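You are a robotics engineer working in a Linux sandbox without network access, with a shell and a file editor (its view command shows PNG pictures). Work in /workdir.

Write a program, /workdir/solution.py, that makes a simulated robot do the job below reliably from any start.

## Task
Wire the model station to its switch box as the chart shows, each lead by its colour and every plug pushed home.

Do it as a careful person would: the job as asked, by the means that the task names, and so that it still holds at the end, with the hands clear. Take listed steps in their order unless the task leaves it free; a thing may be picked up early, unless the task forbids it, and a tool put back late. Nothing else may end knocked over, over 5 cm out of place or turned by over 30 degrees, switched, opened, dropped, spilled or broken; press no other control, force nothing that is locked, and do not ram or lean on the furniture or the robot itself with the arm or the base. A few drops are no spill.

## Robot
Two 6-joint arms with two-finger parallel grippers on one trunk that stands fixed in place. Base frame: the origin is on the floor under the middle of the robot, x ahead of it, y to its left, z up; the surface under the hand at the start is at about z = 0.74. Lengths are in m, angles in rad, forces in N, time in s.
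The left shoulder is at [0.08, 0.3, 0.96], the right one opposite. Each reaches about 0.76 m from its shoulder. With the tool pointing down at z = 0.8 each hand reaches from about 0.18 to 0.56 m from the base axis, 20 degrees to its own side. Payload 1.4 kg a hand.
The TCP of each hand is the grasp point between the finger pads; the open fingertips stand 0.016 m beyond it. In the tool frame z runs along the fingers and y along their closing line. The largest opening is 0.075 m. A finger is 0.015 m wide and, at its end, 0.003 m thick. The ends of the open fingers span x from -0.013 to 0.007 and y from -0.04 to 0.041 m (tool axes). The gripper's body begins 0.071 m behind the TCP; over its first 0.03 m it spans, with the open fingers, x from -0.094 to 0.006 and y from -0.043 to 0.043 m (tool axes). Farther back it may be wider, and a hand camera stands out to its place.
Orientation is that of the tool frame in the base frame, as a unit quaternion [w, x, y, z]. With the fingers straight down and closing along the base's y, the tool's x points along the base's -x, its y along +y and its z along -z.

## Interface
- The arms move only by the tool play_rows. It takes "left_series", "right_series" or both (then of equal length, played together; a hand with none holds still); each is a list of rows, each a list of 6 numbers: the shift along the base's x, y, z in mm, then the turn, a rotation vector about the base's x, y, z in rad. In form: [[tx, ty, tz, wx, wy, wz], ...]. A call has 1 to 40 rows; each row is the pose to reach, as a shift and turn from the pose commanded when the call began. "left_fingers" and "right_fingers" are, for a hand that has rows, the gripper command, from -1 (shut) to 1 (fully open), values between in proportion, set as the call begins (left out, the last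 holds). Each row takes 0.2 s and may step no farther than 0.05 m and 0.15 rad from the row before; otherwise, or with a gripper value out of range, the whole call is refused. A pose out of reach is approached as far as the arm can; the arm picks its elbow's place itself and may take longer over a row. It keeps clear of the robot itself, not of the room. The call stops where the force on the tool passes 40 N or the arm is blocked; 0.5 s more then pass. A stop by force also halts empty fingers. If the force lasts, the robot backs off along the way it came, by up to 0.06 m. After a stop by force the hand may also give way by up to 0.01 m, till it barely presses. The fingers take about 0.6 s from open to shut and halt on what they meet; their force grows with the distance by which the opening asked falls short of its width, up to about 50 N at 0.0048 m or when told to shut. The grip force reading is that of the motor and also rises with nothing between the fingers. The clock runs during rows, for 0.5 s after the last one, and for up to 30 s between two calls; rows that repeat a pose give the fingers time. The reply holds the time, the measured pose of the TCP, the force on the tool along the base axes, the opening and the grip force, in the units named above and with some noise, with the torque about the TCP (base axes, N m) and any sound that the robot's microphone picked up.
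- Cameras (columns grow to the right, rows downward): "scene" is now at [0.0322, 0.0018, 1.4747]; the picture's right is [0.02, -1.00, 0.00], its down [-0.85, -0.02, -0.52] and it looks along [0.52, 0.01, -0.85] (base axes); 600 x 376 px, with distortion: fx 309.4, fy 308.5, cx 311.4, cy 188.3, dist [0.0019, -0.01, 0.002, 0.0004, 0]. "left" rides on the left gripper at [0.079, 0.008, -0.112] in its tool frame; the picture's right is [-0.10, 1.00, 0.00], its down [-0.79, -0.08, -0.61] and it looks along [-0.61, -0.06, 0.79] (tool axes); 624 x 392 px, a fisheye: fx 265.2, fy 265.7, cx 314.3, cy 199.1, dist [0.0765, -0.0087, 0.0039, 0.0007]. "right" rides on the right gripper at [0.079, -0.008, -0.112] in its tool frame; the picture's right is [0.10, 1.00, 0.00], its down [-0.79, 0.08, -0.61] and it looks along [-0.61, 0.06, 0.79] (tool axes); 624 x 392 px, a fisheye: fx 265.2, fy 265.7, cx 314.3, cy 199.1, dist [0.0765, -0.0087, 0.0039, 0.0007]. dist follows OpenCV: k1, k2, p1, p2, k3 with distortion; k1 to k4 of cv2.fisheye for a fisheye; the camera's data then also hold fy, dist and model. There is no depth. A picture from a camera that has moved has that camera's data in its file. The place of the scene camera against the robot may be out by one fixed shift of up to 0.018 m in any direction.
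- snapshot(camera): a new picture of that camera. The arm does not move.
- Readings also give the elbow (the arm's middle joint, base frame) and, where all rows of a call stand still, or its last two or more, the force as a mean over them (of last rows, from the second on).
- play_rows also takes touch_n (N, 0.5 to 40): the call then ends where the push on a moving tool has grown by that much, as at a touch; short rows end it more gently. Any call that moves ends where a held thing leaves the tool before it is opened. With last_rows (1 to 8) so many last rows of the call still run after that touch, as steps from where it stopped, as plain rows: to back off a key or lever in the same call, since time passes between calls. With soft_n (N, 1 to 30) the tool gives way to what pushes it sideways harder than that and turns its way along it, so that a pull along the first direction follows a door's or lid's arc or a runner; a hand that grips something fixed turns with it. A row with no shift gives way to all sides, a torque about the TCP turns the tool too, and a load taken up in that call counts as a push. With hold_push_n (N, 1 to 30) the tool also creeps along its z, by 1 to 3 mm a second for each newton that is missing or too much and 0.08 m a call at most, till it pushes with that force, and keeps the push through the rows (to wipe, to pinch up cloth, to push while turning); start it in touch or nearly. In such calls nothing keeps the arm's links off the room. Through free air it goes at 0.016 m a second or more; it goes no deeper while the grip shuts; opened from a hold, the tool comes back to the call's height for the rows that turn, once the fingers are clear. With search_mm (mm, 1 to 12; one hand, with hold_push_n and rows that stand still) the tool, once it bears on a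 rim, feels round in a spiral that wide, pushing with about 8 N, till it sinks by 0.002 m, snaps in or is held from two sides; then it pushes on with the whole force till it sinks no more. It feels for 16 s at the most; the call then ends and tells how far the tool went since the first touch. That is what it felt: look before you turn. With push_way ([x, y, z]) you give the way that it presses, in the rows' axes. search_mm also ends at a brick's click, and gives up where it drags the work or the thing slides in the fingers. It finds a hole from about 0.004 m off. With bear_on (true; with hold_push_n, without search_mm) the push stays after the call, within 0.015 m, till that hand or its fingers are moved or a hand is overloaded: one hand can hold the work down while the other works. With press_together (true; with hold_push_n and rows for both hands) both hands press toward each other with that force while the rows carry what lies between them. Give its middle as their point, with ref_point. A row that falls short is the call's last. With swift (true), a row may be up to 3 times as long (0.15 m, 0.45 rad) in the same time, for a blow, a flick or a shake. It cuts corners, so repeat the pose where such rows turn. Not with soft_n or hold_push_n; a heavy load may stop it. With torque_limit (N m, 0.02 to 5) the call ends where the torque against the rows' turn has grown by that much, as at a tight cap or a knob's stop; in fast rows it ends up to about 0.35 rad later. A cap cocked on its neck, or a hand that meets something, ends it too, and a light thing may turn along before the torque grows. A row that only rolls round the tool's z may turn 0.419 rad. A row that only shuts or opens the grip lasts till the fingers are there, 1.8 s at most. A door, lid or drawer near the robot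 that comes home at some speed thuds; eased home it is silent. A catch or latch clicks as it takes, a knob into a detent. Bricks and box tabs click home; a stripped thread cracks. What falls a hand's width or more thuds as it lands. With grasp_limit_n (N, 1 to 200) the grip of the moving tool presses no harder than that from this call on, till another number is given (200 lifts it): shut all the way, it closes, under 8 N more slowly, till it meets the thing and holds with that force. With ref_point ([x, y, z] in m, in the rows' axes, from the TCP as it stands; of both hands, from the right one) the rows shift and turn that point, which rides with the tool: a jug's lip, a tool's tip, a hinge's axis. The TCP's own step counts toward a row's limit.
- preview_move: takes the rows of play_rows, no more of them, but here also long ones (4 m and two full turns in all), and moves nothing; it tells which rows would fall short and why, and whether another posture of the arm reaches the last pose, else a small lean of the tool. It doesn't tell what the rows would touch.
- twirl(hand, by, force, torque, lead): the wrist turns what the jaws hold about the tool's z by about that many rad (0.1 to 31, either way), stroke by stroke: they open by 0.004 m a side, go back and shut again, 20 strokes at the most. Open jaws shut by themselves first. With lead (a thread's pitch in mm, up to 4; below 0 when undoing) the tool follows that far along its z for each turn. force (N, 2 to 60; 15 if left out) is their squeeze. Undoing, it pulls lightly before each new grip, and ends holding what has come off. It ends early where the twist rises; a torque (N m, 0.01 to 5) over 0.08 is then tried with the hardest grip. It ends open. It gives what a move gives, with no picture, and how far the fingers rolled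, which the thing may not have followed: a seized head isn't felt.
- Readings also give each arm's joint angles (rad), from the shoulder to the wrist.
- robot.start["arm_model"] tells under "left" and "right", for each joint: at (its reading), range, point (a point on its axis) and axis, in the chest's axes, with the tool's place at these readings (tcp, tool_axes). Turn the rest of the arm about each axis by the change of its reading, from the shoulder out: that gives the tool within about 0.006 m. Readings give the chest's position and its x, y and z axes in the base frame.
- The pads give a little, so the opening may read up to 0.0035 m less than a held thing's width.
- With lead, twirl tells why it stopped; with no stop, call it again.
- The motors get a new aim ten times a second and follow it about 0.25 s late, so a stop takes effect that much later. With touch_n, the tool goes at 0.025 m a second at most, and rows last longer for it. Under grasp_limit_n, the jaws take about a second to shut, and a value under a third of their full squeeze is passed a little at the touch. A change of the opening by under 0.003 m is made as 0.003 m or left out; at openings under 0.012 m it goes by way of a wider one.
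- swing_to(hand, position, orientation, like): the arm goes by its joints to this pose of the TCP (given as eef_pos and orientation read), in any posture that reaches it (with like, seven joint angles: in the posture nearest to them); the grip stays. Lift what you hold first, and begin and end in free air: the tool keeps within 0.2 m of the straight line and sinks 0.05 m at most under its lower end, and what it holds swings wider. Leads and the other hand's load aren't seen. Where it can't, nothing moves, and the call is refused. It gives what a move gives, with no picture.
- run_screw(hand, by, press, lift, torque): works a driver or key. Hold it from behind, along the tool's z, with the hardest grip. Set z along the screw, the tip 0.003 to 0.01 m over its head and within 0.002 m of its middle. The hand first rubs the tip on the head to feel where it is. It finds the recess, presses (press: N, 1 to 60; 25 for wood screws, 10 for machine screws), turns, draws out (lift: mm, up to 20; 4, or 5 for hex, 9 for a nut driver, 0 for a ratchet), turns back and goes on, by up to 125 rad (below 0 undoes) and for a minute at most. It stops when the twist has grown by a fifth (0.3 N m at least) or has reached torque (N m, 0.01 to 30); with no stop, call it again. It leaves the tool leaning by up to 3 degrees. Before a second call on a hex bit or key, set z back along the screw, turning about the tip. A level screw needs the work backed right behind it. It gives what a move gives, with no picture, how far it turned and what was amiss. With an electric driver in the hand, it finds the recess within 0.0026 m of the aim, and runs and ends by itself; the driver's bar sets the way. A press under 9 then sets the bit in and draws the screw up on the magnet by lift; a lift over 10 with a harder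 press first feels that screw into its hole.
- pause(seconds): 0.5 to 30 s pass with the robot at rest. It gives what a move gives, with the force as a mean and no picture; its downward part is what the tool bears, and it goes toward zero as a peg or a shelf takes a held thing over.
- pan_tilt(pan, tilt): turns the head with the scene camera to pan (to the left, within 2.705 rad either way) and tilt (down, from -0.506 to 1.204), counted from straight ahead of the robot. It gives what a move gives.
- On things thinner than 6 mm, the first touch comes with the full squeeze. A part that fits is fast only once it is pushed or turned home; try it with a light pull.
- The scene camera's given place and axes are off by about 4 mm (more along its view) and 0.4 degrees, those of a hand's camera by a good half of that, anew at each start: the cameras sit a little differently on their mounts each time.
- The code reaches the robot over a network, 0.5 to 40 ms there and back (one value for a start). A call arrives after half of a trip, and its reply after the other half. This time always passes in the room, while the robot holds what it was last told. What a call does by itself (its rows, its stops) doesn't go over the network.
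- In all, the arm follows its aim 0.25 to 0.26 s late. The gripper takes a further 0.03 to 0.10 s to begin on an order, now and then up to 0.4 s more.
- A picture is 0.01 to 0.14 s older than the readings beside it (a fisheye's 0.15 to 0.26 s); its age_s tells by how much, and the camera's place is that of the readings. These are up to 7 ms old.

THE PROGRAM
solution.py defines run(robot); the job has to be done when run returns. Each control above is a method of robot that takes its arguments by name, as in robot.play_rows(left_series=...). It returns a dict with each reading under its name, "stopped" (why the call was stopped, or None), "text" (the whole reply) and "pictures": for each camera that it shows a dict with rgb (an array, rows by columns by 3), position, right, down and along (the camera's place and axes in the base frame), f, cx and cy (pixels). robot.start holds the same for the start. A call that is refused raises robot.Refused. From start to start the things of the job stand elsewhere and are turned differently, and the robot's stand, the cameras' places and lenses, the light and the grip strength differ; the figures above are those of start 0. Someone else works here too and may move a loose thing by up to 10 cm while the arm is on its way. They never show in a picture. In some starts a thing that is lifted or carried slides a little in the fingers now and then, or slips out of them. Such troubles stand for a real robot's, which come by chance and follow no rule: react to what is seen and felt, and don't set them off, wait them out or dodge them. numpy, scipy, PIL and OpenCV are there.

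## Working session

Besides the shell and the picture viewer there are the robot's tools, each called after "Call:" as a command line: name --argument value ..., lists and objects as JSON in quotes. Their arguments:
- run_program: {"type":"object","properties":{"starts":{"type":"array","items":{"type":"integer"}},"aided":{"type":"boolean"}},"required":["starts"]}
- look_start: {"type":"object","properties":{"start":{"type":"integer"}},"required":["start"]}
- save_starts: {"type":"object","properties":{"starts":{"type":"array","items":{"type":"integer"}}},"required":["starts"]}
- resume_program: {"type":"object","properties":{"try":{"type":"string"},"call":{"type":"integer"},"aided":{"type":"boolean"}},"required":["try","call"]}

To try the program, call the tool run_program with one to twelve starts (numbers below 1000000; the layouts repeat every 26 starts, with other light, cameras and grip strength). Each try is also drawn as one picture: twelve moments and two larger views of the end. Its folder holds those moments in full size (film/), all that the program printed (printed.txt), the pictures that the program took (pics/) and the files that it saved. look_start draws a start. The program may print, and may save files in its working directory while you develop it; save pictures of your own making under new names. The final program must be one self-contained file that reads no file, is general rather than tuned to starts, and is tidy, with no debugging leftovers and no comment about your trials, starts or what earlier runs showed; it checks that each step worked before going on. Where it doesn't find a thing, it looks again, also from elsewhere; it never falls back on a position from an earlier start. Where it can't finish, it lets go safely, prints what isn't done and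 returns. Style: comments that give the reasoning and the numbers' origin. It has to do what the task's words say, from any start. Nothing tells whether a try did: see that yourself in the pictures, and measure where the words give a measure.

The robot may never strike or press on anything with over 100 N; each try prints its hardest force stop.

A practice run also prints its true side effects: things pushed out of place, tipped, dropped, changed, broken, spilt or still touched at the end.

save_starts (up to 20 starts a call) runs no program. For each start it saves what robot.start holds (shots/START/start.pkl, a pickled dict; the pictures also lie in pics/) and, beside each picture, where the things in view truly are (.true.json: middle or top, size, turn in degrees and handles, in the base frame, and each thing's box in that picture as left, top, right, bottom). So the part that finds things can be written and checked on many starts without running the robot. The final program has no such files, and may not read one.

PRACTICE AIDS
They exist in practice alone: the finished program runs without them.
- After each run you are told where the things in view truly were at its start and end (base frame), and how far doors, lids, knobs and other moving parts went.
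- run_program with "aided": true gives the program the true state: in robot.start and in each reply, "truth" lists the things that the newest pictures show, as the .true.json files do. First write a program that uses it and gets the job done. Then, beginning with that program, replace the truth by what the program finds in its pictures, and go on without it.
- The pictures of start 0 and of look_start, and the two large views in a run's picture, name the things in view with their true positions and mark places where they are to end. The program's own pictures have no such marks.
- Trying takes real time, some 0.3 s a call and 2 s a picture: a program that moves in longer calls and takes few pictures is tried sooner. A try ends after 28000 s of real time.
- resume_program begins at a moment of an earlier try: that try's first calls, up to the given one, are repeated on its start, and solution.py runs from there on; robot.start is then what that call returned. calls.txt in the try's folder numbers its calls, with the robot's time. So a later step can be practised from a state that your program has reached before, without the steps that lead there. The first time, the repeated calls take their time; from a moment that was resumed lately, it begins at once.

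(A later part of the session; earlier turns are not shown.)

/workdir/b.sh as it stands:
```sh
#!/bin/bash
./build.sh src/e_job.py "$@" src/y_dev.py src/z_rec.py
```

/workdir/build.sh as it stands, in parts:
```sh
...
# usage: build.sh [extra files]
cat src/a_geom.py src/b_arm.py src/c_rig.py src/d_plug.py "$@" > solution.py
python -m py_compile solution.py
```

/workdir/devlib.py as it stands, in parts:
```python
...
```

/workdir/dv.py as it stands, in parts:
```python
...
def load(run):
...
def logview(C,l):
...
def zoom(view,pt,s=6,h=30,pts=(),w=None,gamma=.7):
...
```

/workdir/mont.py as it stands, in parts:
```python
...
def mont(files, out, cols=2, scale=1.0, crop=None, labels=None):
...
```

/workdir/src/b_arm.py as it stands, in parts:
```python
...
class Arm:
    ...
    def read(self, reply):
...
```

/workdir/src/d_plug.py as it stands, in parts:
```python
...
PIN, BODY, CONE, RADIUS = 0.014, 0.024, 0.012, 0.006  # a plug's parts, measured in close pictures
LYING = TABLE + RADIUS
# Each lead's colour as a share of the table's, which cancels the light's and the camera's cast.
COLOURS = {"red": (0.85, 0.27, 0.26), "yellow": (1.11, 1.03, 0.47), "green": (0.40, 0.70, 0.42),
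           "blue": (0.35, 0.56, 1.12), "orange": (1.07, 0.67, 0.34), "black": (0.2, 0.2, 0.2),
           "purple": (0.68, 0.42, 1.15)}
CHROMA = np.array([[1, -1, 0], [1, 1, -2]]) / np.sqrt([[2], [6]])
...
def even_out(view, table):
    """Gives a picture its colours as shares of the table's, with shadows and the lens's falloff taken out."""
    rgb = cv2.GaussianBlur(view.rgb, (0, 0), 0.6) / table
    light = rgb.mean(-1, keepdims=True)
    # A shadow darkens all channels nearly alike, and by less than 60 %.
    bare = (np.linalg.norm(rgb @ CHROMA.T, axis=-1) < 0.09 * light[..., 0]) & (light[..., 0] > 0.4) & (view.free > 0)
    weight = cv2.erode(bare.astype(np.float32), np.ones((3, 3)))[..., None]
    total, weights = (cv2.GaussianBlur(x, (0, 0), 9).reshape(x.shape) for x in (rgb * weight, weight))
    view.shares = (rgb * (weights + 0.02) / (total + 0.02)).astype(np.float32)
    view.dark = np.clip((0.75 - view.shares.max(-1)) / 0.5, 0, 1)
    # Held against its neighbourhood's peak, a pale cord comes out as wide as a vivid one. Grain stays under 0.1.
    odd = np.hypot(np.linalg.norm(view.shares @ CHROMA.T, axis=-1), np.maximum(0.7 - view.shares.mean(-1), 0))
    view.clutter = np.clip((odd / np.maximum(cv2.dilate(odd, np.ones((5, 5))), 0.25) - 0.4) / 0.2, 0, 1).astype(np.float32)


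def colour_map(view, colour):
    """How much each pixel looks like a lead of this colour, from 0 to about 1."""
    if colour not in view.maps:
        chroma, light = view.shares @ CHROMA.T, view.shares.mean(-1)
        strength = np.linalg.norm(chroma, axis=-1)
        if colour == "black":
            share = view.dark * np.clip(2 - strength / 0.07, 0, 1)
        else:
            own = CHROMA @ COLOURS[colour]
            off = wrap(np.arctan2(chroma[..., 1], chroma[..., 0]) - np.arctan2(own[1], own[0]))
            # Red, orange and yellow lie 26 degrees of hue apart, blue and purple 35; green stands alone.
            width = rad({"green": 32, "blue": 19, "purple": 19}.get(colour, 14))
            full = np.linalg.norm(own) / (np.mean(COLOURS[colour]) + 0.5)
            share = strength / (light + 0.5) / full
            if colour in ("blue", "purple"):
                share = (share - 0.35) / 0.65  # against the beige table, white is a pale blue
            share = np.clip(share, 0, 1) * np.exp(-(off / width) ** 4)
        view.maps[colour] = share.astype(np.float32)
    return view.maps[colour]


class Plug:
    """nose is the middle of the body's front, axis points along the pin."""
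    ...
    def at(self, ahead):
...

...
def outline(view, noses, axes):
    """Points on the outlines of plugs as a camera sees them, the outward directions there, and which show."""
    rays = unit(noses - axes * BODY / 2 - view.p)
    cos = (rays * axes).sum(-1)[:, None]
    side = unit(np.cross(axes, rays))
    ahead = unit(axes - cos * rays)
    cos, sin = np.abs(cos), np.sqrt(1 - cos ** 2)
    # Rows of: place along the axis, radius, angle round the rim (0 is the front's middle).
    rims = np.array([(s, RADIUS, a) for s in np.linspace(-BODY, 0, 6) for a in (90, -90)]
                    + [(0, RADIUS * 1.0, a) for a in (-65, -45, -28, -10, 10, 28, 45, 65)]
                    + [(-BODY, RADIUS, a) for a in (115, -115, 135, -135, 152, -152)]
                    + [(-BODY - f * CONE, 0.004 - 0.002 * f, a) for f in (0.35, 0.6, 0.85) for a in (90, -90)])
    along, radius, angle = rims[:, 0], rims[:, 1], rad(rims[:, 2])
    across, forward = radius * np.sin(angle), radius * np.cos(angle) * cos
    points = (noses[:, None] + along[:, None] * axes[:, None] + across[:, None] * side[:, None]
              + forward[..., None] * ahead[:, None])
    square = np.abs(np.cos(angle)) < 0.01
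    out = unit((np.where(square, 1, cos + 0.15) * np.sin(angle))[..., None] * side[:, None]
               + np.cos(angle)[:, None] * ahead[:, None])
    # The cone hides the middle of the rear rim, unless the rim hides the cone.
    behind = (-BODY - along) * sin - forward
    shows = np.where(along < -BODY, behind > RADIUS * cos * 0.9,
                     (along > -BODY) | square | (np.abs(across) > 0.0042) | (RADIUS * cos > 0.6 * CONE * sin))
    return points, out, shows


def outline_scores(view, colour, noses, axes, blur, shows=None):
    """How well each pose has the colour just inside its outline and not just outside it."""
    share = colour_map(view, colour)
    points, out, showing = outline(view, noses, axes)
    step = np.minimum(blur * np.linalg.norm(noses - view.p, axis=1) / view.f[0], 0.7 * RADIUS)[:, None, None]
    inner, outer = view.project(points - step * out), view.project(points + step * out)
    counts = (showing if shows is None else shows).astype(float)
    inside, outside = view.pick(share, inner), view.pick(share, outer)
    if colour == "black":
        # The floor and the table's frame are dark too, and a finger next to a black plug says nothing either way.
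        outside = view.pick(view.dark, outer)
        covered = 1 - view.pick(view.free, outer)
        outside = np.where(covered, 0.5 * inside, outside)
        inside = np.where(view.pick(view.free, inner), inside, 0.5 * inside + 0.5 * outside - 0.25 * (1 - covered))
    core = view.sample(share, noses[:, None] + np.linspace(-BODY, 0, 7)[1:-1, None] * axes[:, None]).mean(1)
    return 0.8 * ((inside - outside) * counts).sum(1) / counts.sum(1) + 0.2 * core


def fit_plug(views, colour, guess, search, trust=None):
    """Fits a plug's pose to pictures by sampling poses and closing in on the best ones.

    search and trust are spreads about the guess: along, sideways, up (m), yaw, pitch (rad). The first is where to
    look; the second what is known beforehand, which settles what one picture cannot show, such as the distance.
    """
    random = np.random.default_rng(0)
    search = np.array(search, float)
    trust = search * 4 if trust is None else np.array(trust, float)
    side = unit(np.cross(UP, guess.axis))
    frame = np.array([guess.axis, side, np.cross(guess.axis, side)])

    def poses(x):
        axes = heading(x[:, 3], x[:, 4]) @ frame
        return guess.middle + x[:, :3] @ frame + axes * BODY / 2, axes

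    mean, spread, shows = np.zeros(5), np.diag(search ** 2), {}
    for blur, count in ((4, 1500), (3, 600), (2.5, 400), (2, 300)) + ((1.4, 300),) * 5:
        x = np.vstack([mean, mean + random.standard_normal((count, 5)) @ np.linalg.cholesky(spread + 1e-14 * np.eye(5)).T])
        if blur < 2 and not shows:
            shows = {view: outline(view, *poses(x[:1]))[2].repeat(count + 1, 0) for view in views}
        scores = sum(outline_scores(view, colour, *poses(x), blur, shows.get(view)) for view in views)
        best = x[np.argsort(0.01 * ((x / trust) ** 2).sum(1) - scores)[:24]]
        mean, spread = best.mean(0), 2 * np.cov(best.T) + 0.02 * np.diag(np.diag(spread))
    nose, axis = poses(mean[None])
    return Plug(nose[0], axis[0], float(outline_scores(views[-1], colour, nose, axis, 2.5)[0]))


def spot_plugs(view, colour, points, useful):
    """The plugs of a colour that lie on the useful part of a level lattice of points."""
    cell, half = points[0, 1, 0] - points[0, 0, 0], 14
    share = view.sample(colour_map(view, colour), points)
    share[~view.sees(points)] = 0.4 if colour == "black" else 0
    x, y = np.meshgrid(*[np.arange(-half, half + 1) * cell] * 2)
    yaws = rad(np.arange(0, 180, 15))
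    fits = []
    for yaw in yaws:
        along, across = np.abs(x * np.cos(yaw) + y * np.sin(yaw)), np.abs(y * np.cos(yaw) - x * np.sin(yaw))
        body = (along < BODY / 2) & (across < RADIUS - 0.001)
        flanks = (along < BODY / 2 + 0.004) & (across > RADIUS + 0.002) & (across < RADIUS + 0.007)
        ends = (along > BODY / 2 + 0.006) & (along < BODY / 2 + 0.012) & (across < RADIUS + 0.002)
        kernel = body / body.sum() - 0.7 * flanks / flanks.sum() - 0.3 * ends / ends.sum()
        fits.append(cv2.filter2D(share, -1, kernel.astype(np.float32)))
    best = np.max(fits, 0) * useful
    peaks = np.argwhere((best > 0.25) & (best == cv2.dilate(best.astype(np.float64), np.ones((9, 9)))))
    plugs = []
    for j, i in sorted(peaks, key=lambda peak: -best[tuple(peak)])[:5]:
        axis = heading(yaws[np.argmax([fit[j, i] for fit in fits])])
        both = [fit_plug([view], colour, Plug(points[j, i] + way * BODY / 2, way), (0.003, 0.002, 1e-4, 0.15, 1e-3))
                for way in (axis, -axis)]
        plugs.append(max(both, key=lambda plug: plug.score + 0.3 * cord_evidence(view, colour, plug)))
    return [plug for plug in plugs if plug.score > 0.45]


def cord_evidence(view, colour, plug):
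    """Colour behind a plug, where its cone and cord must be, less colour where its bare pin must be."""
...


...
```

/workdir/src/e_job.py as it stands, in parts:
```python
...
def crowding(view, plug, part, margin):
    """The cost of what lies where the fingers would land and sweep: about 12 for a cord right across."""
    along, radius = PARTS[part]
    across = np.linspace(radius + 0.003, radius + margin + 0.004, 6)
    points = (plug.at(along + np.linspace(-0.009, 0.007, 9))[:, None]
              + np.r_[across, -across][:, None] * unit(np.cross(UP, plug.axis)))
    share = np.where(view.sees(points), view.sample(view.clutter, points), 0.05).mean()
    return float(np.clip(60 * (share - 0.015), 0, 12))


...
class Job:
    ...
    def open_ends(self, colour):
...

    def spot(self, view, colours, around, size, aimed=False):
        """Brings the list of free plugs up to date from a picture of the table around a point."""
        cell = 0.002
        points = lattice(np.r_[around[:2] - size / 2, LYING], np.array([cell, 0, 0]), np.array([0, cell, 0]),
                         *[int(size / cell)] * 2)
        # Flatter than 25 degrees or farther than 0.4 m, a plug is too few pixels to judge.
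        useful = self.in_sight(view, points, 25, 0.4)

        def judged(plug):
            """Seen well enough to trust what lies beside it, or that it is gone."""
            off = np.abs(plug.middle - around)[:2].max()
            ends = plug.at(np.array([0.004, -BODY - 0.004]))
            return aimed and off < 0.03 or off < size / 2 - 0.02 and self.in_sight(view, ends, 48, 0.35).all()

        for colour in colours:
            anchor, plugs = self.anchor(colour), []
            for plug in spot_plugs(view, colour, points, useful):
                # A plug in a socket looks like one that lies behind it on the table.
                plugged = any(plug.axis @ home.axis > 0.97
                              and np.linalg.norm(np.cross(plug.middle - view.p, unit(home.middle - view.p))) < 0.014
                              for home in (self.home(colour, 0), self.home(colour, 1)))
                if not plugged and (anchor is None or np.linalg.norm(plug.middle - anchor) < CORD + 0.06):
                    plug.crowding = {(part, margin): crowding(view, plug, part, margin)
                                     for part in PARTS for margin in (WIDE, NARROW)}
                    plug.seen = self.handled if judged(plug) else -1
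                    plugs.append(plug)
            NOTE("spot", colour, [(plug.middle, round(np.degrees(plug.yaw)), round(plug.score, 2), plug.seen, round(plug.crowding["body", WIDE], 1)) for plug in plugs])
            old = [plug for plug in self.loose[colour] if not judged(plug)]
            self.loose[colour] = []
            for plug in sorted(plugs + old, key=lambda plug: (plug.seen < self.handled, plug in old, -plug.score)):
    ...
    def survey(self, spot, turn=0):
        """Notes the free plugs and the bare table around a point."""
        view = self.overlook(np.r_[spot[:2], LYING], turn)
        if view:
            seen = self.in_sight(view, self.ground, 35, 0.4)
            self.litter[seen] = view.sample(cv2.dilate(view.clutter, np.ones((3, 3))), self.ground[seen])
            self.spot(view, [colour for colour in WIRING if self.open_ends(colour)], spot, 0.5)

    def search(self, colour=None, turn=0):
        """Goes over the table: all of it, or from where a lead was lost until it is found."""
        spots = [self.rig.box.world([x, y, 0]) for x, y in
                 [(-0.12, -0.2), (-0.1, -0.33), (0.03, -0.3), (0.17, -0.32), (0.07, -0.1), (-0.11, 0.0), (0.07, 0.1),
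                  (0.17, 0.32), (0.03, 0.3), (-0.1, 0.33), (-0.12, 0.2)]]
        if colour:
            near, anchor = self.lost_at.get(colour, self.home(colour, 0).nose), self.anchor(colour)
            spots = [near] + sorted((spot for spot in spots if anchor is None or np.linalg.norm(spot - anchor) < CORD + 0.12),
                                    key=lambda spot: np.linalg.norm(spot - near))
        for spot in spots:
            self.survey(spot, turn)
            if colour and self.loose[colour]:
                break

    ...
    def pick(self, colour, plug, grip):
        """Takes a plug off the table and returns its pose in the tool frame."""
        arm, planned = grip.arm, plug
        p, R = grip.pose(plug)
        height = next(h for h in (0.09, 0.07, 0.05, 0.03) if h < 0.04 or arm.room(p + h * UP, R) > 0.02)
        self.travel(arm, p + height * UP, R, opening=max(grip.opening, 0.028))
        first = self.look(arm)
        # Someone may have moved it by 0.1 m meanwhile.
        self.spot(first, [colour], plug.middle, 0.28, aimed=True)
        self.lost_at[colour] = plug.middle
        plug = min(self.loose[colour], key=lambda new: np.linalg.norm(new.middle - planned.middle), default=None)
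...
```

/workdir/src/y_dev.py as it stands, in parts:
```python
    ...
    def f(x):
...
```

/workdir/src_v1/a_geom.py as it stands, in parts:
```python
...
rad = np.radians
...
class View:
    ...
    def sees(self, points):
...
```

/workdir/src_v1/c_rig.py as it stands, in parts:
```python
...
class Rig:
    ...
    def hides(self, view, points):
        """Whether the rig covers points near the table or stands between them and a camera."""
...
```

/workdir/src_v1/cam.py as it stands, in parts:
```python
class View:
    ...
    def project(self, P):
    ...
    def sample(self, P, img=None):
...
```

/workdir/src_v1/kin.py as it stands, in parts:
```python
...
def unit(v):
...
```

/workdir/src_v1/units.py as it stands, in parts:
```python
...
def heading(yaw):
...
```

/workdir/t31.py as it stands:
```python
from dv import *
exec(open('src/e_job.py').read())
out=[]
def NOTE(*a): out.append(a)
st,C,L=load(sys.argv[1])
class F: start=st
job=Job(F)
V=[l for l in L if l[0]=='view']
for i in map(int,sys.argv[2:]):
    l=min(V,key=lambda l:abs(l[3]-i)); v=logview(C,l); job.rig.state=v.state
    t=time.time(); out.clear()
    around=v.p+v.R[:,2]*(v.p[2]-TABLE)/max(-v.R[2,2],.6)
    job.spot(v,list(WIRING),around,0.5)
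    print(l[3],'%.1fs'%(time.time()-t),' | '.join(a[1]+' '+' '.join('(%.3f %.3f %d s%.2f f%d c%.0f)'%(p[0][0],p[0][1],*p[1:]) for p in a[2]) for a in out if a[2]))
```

View /workdir/v/a.png

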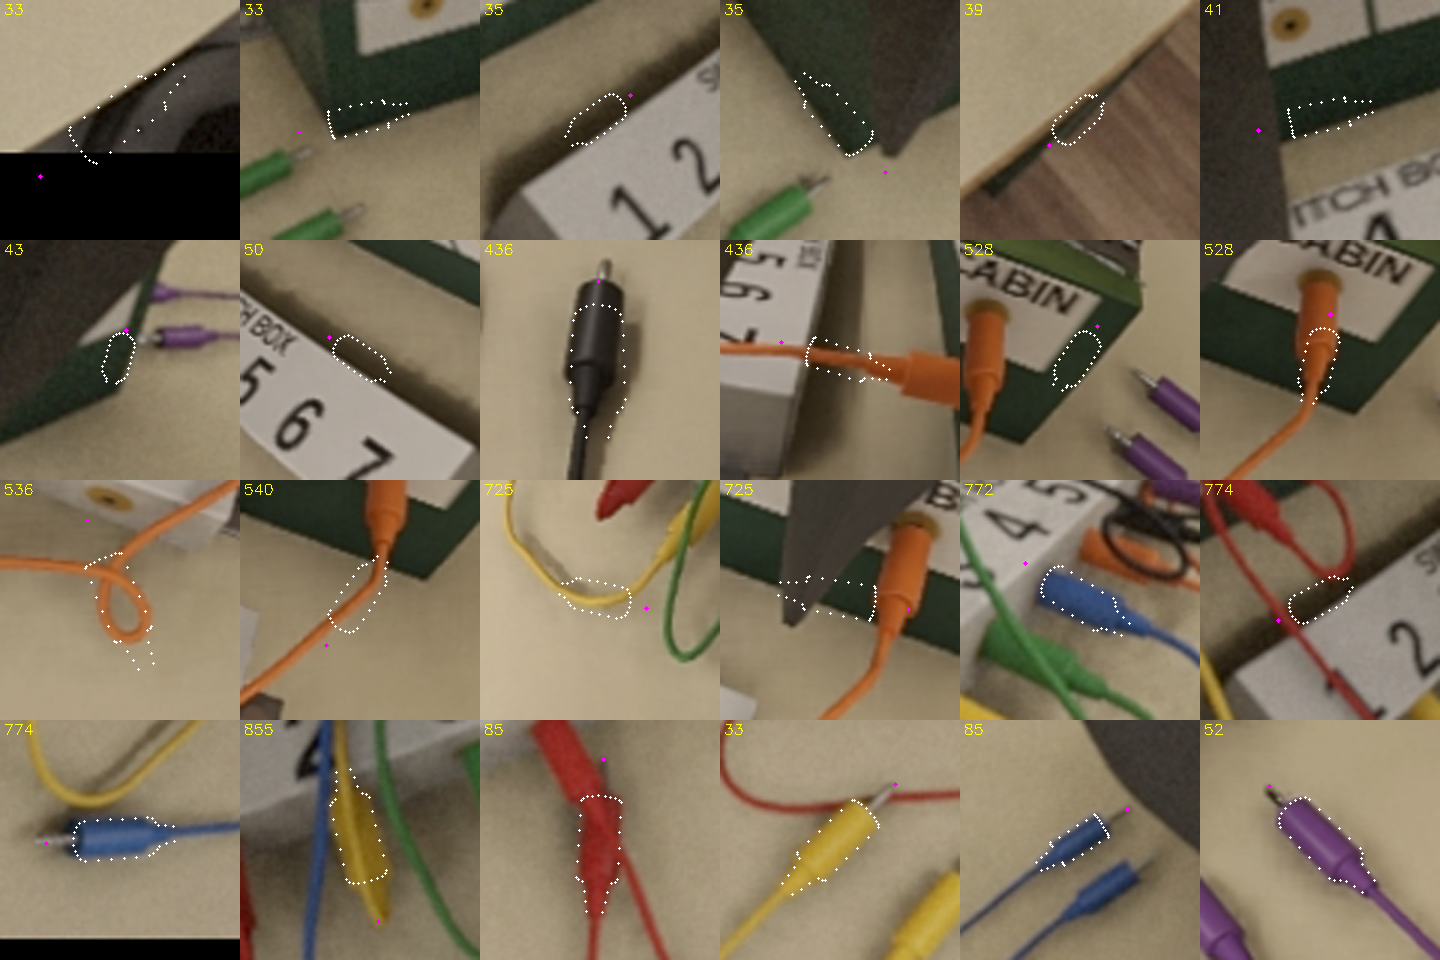

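```bash
cd /workdir; python - <<'EOF'
s=open('src/d_plug.py').read()
old=s[s.index('def outline_scores'):s.index('def fit_plug')]
new='''def contrasts(view, colour, noses, axes, blur):
    """For points on each pose's outline: how much more of the colour lies just inside than just outside."""
    share = colour_map(view, colour)
    points, out, shows = outline(view, noses, axes)
    step = np.minimum(blur * np.linalg.norm(noses - view.p, axis=1) / view.f[0], 0.7 * RADIUS)[:, None, None]
    inner, outer = view.project(points - step * out), view.project(points + step * out)
    # Beside a black plug, anything dark counts against it, or the table's edge would pass for one.
    contrast = view.pick(share, inner) - view.pick(view.dark if colour == "black" else share, outer)
    # What a finger covers says nothing either way.
    return np.where(view.pick(view.free, inner) & view.pick(view.free, outer), contrast, 0.25), shows


def outline_scores(view, colour, noses, axes, blur, shows=None):
    contrast, showing = contrasts(view, colour, noses, axes, blur)
    counts = showing if shows is None else shows
    core = view.sample(colour_map(view, colour), noses[:, None] + np.linspace(-BODY, 0, 7)[1:-1, None] * axes[:, None])
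    return 0.8 * (contrast * counts).sum(1) / counts.sum(1) + 0.2 * core.mean(1)


def plug_score(view, colour, nose, axis):
    """From 0 to 1. A cord, a shadow or an edge fits some sides of the outline, only a plug fits all four."""
    (contrast,), (shows,) = contrasts(view, colour, nose[None], axis[None], 2)
    sides = [contrast[side & shows].mean() for side in SIDES if (side & shows).any()]
    return float(np.mean(sides) + min(sides)) / 2


'''
s=s.replace(old,new)
s=s.replace('''    return Plug(nose[0], axis[0], float(outline_scores(views[-1], colour, nose, axis, 2.5)[0]))''',
'''    return Plug(nose[0], axis[0], max(plug_score(view, colour, nose[0], axis[0]) for view in views[-1:]))''')
old=s[s.index('    # Rows of: place along'):s.index('    across, forward =')]
s=s.replace(old,"    along, radius, angle = RIMS[:, 0], RIMS[:, 1], rad(RIMS[:, 2])\n")
s=s.replace('''# Each lead's colour as''','''# Points of a plug's outline: place along the axis, radius, degrees round the rim (0 is the front's middle).
RIMS = np.array([(s, RADIUS, a) for a in (90, -90) for s in np.linspace(-BODY, 0, 6)]
                + [(0, RADIUS, a) for a in (-65, -45, -28, -10, 10, 28, 45, 65)]
                + [(-BODY, RADIUS, a) for a in (115, -115, 135, -135, 152, -152)]
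                + [(-BODY - f * CONE, 0.004 - 0.002 * f, a) for f in (0.35, 0.6, 0.85) for a in (90, -90)])
SIDES = np.repeat(np.eye(4, dtype=bool), [6, 6, 8, 12], 1)  # which of them are the two flanks, the nose and the tail
# Each lead's colour as''')
s=s.replace("    view.dark = np.clip((0.75 - view.shares.max(-1)) / 0.5, 0, 1)\n","""    # The closing fills in the highlight along a black plug.
    view.dark = cv2.morphologyEx(np.clip((0.68 - view.shares.max(-1)) / 0.38, 0, 1), cv2.MORPH_CLOSE, np.ones((3, 3)))
""")
s=s.replace("plug.score > 0.45]","plug.score > 0.35]")
s=s.replace('"purple": (0.68, 0.42, 1.15)','"purple": (0.68, 0.42, 1.05)')
open('src/d_plug.py','w').write(s)
s=open('src/e_job.py').read()
s=s.replace('''    share = np.where(view.sees(points), view.sample(view.clutter, points), 0.05).mean()
''','''    # Seen at a slant, the plug itself covers some of these places.
    beside = np.abs((points - plug.nose) @ unit(np.cross(plug.axis, plug.middle - view.p))) > radius + 0.0025
    share = np.where(view.sees(points) & beside, view.sample(view.clutter, points), 0.03).mean()
''')
s=s.replace('''                if not plugged and (anchor is None''','''                on_rig = self.rig.hides(view, plug.at(np.linspace(-BODY, 0, 3))).any()
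                if not plugged and not on_rig and (anchor is None''')
s=s.replace("if self.open_ends(colour)], spot, 0.5)","if self.open_ends(colour)], spot, 0.5)")
s=s.replace("def spot(self, view, colours, around, size, aimed=False):","def spot(self, view, colours, around, size):")
s=s.replace("return aimed and off < 0.03 or off","return off < 0.03 or off")
s=s.replace(", 0.28, aimed=True)",", 0.28)")
s=s.replace("            if colour and self.loose[colour]:\n","            if colour and any(plug.score > 0.6 for plug in self.loose[colour]):\n")
open('src/e_job.py','w').write(s)
EOF
./b.sh; python t31.py 012 33 35 37 39 41 43 45 48 50 52 54 85 436 528 530 532 536 540 544 725 772 774 855 857
```

```text
33 2.2s red (0.350 0.168 -113 s0.91 f0 c0) | yellow (0.377 0.274 -68 s0.77 f0 c8) (0.343 0.257 -66 s0.75 f0 c0) | green (0.519 0.268 -79 s0.60 f-1 c0) (0.480 0.262 -79 s0.92 f0 c0)
35 1.9s red (0.388 0.154 -113 s0.95 f-1 c2) (0.351 0.170 -113 s0.95 f-1 c2) (0.388 0.155 68 s0.62 f-1 c2) | yellow (0.378 0.275 -73 s0.43 f-1 c12) | green (0.480 0.262 -80 s0.94 f0 c1) (0.519 0.269 -80 s0.94 f0 c0) | blue (0.631 0.307 -70 s0.91 f-1 c0) (0.593 0.293 -71 s0.93 f0 c0) | black (0.482 0.079 -89 s0.63 f-1 c12) (0.482 0.110 89 s0.54 f-1 c12) (0.482 0.031 -89 s0.62 f-1 c12)
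37 1.4s green (0.479 0.263 -80 s0.96 f-1 c3) (0.518 0.270 -80 s0.97 f0 c2) | blue (0.592 0.294 -71 s0.98 f-1 c0) (0.630 0.307 -71 s0.97 f-1 c0) | black (0.479 0.046 -83 s0.35 f-1 c12)
39 1.6s yellow (0.340 0.258 -66 s0.78 f0 c0) (0.374 0.275 -69 s0.88 f0 c7) | green (0.477 0.262 -78 s0.91 f-1 c0) (0.517 0.269 -79 s0.89 f-1 c0) | black (0.240 0.053 92 s0.47 f-1 c12)
41 1.4s red (0.387 0.155 -112 s0.71 f0 c1) (0.350 0.171 -113 s0.76 f0 c3) | orange (0.356 -0.243 90 s0.73 f-1 c0) (0.316 -0.243 90 s0.68 f-1 c0) | black (0.403 -0.257 101 s0.88 f-1 c0)
43 1.1s orange (0.357 -0.244 92 s0.68 f-1 c0) | black (0.443 -0.247 100 s0.79 f-1 c0) (0.405 -0.257 101 s0.79 f-1 c1)
45 1.5s red (0.388 0.155 -112 s0.77 f-1 c0) (0.350 0.170 -113 s0.71 f-1 c0) | orange (0.316 -0.244 92 s0.73 f-1 c0) | black (0.241 -0.305 -90 s0.46 f-1 c12)
48 1.5s orange (0.357 -0.236 90 s0.83 f0 c0) (0.316 -0.236 90 s0.77 f0 c0) | black (0.441 -0.248 103 s0.97 f0 c0) (0.403 -0.257 103 s0.94 f0 c0)
50 1.3s black (0.443 -0.248 103 s0.73 f0 c3) (0.404 -0.257 107 s0.42 f0 c1) (0.483 -0.113 -87 s0.57 f-1 c12) (0.482 -0.049 90 s0.66 f-1 c12) (0.483 -0.091 90 s0.62 f-1 c12) | purple (0.544 -0.286 69 s0.83 f0 c0) (0.582 -0.301 68 s0.72 f0 c0)
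52 1.2s black (0.481 -0.036 90 s0.52 f-1 c12) (0.480 -0.094 -84 s0.44 f-1 c12) (0.480 -0.067 83 s0.49 f-1 c12) | purple (0.582 -0.301 68 s0.85 f0 c0) (0.544 -0.286 69 s0.79 f0 c0)
54 1.5s orange (0.355 -0.237 90 s0.91 f0 c0) (0.315 -0.239 91 s0.63 f0 c0) | black (0.440 -0.248 103 s0.98 f-1 c0) (0.401 -0.258 104 s0.94 f0 c0) (0.240 -0.110 -92 s0.51 f-1 c12) (0.240 -0.053 92 s0.53 f-1 c12) (0.240 -0.034 90 s0.54 f-1 c12) | purple (0.544 -0.287 66 s0.71 f-1 c4)
85 1.6s red (0.388 0.128 -31 s0.53 f0 c1) | yellow (0.365 0.275 -77 s0.81 f0 c0) (0.342 0.258 -67 s0.36 f-1 c0) | green (0.479 0.263 -80 s0.91 f0 c0) (0.518 0.270 -81 s0.88 f-1 c0) | blue (0.592 0.293 -71 s0.80 f-1 c0) (0.629 0.307 -72 s0.70 f-1 c0)
436 1.4s orange (0.508 -0.070 -151 s0.47 f-1 c6) | black (0.443 -0.256 106 s0.44 f-1 c2) (0.408 -0.268 97 s0.49 f-1 c0) (0.441 -0.249 103 s0.59 f-1 c3) (0.403 -0.259 103 s0.43 f-1 c5)
528 1.8s orange (0.403 -0.139 41 s0.43 f0 c0) | black (0.582 -0.248 -19 s0.46 f-1 c0) | purple (0.544 -0.288 69 s0.61 f-1 c0)
530 0.9s purple (0.581 -0.302 69 s0.77 f0 c0)
532 1.6s orange (0.403 -0.139 41 s0.42 f0 c0) | black (0.585 -0.250 141 s0.45 f-1 c0)
536 1.9s orange (0.403 -0.139 42 s0.43 f0 c0) | black (0.583 -0.247 -17 s0.47 f-1 c0) | purple (0.544 -0.288 69 s0.60 f-1 c0) (0.544 -0.288 67 s0.60 f-1 c0) (0.544 -0.288 68 s0.60 f-1 c0)
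540 1.6s orange (0.403 -0.139 41 s0.43 f0 c0) | black (0.581 -0.247 -20 s0.46 f-1 c0)
544 1.5s orange (0.403 -0.139 41 s0.43 f0 c0) | black (0.581 -0.247 -18 s0.47 f-1 c0)
725 2.2s yellow (0.403 0.100 -179 s0.39 f-1 c2)
772 2.1s green (0.407 0.025 154 s0.41 f-1 c1)
774 2.0s blue (0.346 0.189 56 s0.77 f-1 c12) | black (0.482 0.075 87 s0.75 f-1 c12) (0.482 0.121 -87 s0.46 f-1 c12) (0.482 0.026 90 s0.69 f-1 c12)
855 2.4s yellow (0.522 0.181 -87 s0.39 f-1 c12) (0.521 0.194 95 s0.41 f-1 c12)
857 2.0s yellow (0.409 0.089 -172 s0.51 f-1 c12)
```

```bash
cd /workdir; cat > t33.py <<'EOF'
from dv import *
st,C,L=load('012')
V=[l for l in L if l[0]=='view']
ims=[];lab=[]
for i,x,y in [(436,.425,-.252),(438,.441,-.249),(50,.425,-.252),(469,.383,-.232),(471,.383,-.232),(774,.482,.07)]:
    l=min(V,key=lambda l:abs(l[3]-i)); v=logview(C,l); pt=np.array([x,y,LYING])
    ims.append(zoom(v,pt,3,45,w=70)); rgb=v.rgb
    for m in (colour_map(v,'black'),):
        v.rgb=np.repeat(m[...,None],3,2)*255; ims.append(zoom(v,pt,3,45,w=70,gamma=1))
    u=np.round(v.project(pt)).astype(int); print(i,v.table,v.shares[u[1],u[0]-8:u[0]+9:2].round(2).tolist())
mont(ims,'v/a.png',4,1)
EOF
python t33.py
```

```text
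436 [151.1597 133.9746 105.4746] [[0.9300000071525574, 0.9300000071525574, 0.9200000166893005], [0.949999988079071, 0.9599999785423279, 0.9399999976158142], [0.9700000286102295, 0.9700000286102295, 0.9700000286102295], [0.9900000095367432, 0.9900000095367432, 1.0], [1.0099999904632568, 1.0099999904632568, 1.0099999904632568], [1.0199999809265137, 1.0199999809265137, 1.0199999809265137], [1.0199999809265137, 1.0199999809265137, 1.0199999809265137], [1.0199999809265137, 1.0199999809265137, 1.0299999713897705], [1.0199999809265137, 1.0199999809265137, 1.0299999713897705]]
438 [162.3125 140.2676 108.3438] [[0.25999999046325684, 0.23999999463558197, 0.2199999988079071], [0.15000000596046448, 0.15000000596046448, 0.14000000059604645], [0.14000000059604645, 0.14000000059604645, 0.12999999523162842], [0.14000000059604645, 0.12999999523162842, 0.14000000059604645], [0.17000000178813934, 0.1599999964237213, 0.17000000178813934], [0.3100000023841858, 0.3100000023841858, 0.3499999940395355], [0.46000000834465027, 0.4699999988079071, 0.550000011920929], [0.3100000023841858, 0.3100000023841858, 0.36000001430511475], [0.20000000298023224, 0.1899999976158142, 0.20999999344348907]]
50 [148.3105 131.834  101.9277] [[1.0299999713897705, 1.0299999713897705, 1.0399999618530273], [1.0399999618530273, 1.0399999618530273, 1.0499999523162842], [1.0399999618530273, 1.0399999618530273, 1.0499999523162842], [1.0399999618530273, 1.0399999618530273, 1.0399999618530273], [1.0399999618530273, 1.0399999618530273, 1.0499999523162842], [1.0499999523162842, 1.0499999523162842, 1.059999942779541], [1.0299999713897705, 1.0299999713897705, 1.0399999618530273], [1.0299999713897705, 1.0199999809265137, 1.0299999713897705], [1.0399999618530273, 1.0299999713897705, 1.0399999618530273]]
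469 [151.9258 133.8457 103.1396] [[0.4000000059604645, 0.3799999952316284, 0.36000001430511475], [0.23999999463558197, 0.23000000417232513, 0.25], [0.2800000011920929, 0.2800000011920929, 0.33000001311302185], [0.25999999046325684, 0.25999999046325684, 0.3100000023841858], [0.2199999988079071, 0.20999999344348907, 0.25], [0.20000000298023224, 0.1899999976158142, 0.2199999988079071], [0.1899999976158142, 0.18000000715255737, 0.20999999344348907], [0.1899999976158142, 0.18000000715255737, 0.18000000715255737], [0.3799999952316284, 0.36000001430511475, 0.33000001311302185]]
471 [144.4141 128.7246 100.8574] [[0.3100000023841858, 0.28999999165534973, 0.28999999165534973], [0.27000001072883606, 0.27000001072883606, 0.30000001192092896], [0.25, 0.23999999463558197, 0.2800000011920929], [0.23000000417232513, 0.2199999988079071, 0.25], [0.20999999344348907, 0.20000000298023224, 0.2199999988079071], [0.1899999976158142, 0.1899999976158142, 0.20000000298023224], [0.20000000298023224, 0.1899999976158142, 0.20999999344348907], [0.20000000298023224, 0.1899999976158142, 0.1899999976158142], [0.25, 0.23000000417232513, 0.2199999988079071]]
774 [130.8008 115.9263  89.7383] [[0.75, 0.7699999809265137, 0.9100000262260437], [0.4099999964237213, 0.38999998569488525, 0.4099999964237213], [0.20999999344348907, 0.1899999976158142, 0.14000000059604645], [0.20999999344348907, 0.18000000715255737, 0.11999999731779099], [0.20999999344348907, 0.18000000715255737, 0.10000000149011612], [0.25, 0.23000000417232513, 0.15000000596046448], [0.28999999165534973, 0.25, 0.1899999976158142], [0.3400000035762787, 0.3100000023841858, 0.25], [0.4099999964237213, 0.38999998569488525, 0.3199999928474426]]
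```

View /workdir/v/a.png

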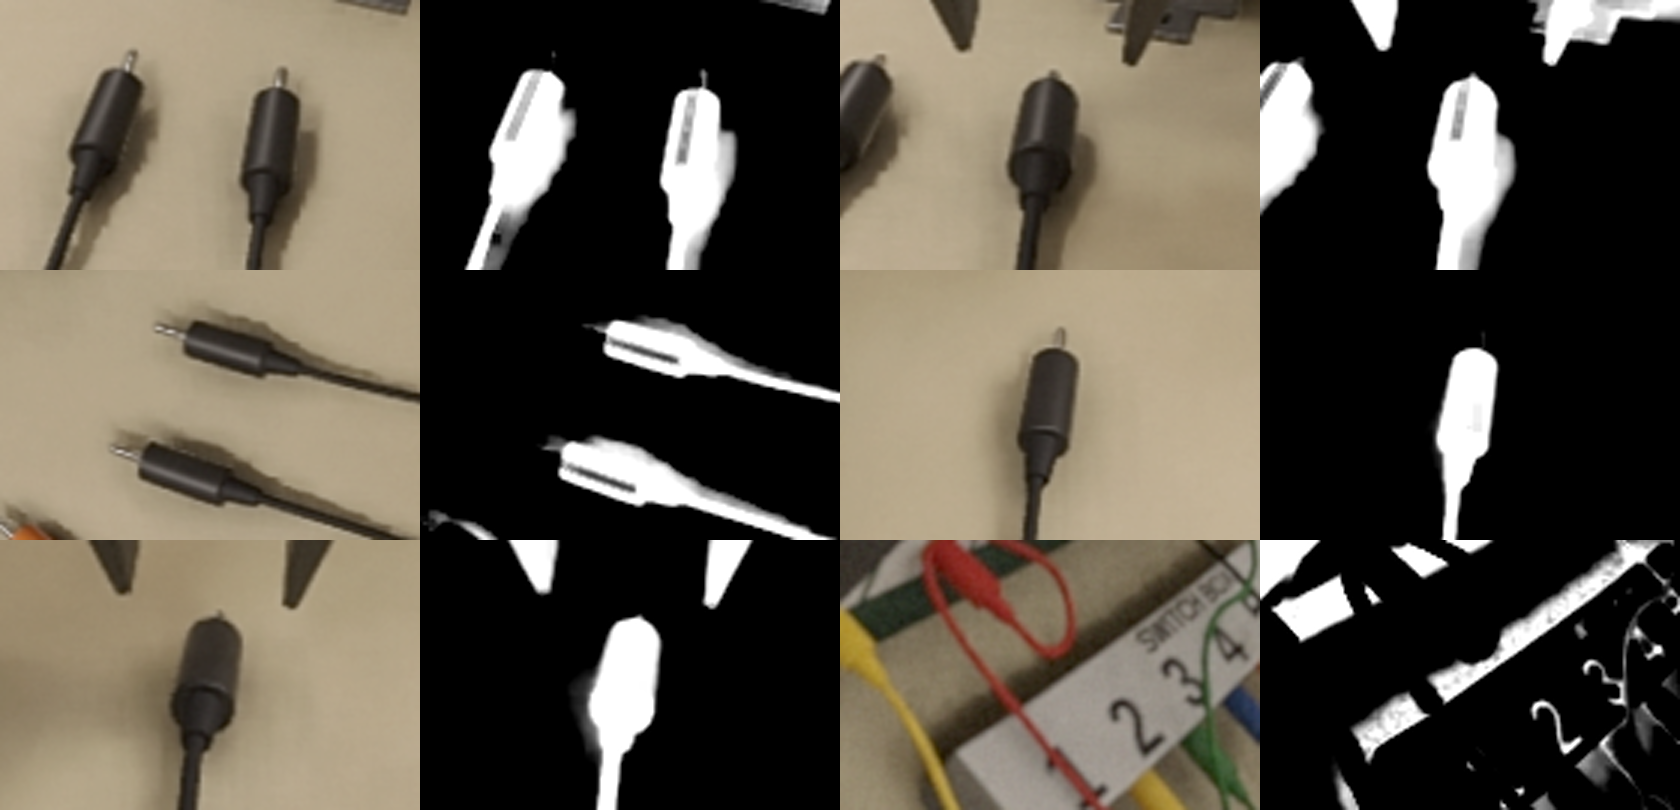

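```bash
cd /workdir; python - <<'EOF'
s=open('src/d_plug.py').read()
old=s[s.index('    # The closing fills'):s.index('    # Held against')]
s=s.replace(old,"    view.dark = np.clip((0.8 - view.shares.max(-1)) / 0.3, 0, 1)\n")
s=s.replace('''            share = view.dark * np.clip(2 - strength / 0.07, 0, 1)
''','''            # Shadows are lit by the beige table, so they are browner than the plug, and its highlight is bluer.
            tone = cv2.GaussianBlur(4 * view.shares[..., 0] - 3 * view.shares[..., 2], (0, 0), 0.6)
            share = np.clip((0.6 - tone) / 0.35, 0, 1) * view.dark * np.clip(2.5 - strength / 0.06, 0, 1)
''')
s=s.replace('''    # Beside a black plug, anything dark counts against it, or the table's edge would pass for one.
    contrast = view.pick(share, inner) - view.pick(view.dark if colour == "black" else share, outer)
''','''    outside = view.pick(share, outer)
    if colour == "black":  # anything dark counts a little, or the table's edge would pass for a plug
        outside = np.maximum(outside, 0.4 * view.pick(view.dark, outer))
    contrast = view.pick(share, inner) - outside
''')
s=s.replace('''        plugs.append(max(both, key=lambda plug: plug.score + 0.3 * cord_evidence(view, colour, plug)))
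''','''        plug = max(both, key=lambda plug: plug.score + 0.3 * cord_evidence(view, colour, plug))
        if colour == "black":  # much else is black, but has neither a cord nor bare table around it
            ring = plug.middle + 0.025 * heading(rad(np.arange(0, 360, 10)))
            plug.score -= (max(view.sample(view.clutter * view.free, ring).mean() - 0.25, 0)
                           + max(0.3 - cord_evidence(view, colour, plug), 0))
        plugs.append(plug)
''')
open('src/d_plug.py','w').write(s)
EOF
./b.sh; python t31.py 012 33 35 37 39 41 43 45 48 50 52 54 85 436 438 469 528 530 532 536 540 544 725 772 774 855 857 | grep -o "^[0-9]* \|black[^|]*" | tr '\n' ' '
```

```text
33  35  37  39  41  black (0.403 -0.257 104 s0.45 f-1 c0) 43  black (0.404 -0.258 103 s0.41 f-1 c3) 45  48  black (0.441 -0.248 102 s0.74 f0 c0) (0.402 -0.257 104 s0.74 f0 c0) 50  black (0.442 -0.248 103 s0.70 f0 c3) (0.404 -0.257 104 s0.71 f0 c4)  52  54  black (0.440 -0.248 103 s0.75 f-1 c0) (0.401 -0.258 105 s0.72 f0 c0) (0.243 -0.444 -90 s0.39 f0 c5)  85  436  black (0.440 -0.249 104 s0.70 f-1 c3) (0.402 -0.258 104 s0.65 f-1 c6) 438  black (0.441 -0.250 105 s0.71 f0 c2) (0.402 -0.259 105 s0.50 f-1 c2) (0.402 -0.259 105 s0.50 f-1 c2) 469  black (0.383 -0.232 -46 s0.83 f-1 c0)  528  530  532  536  540  544  725  772  774  855  857  
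```

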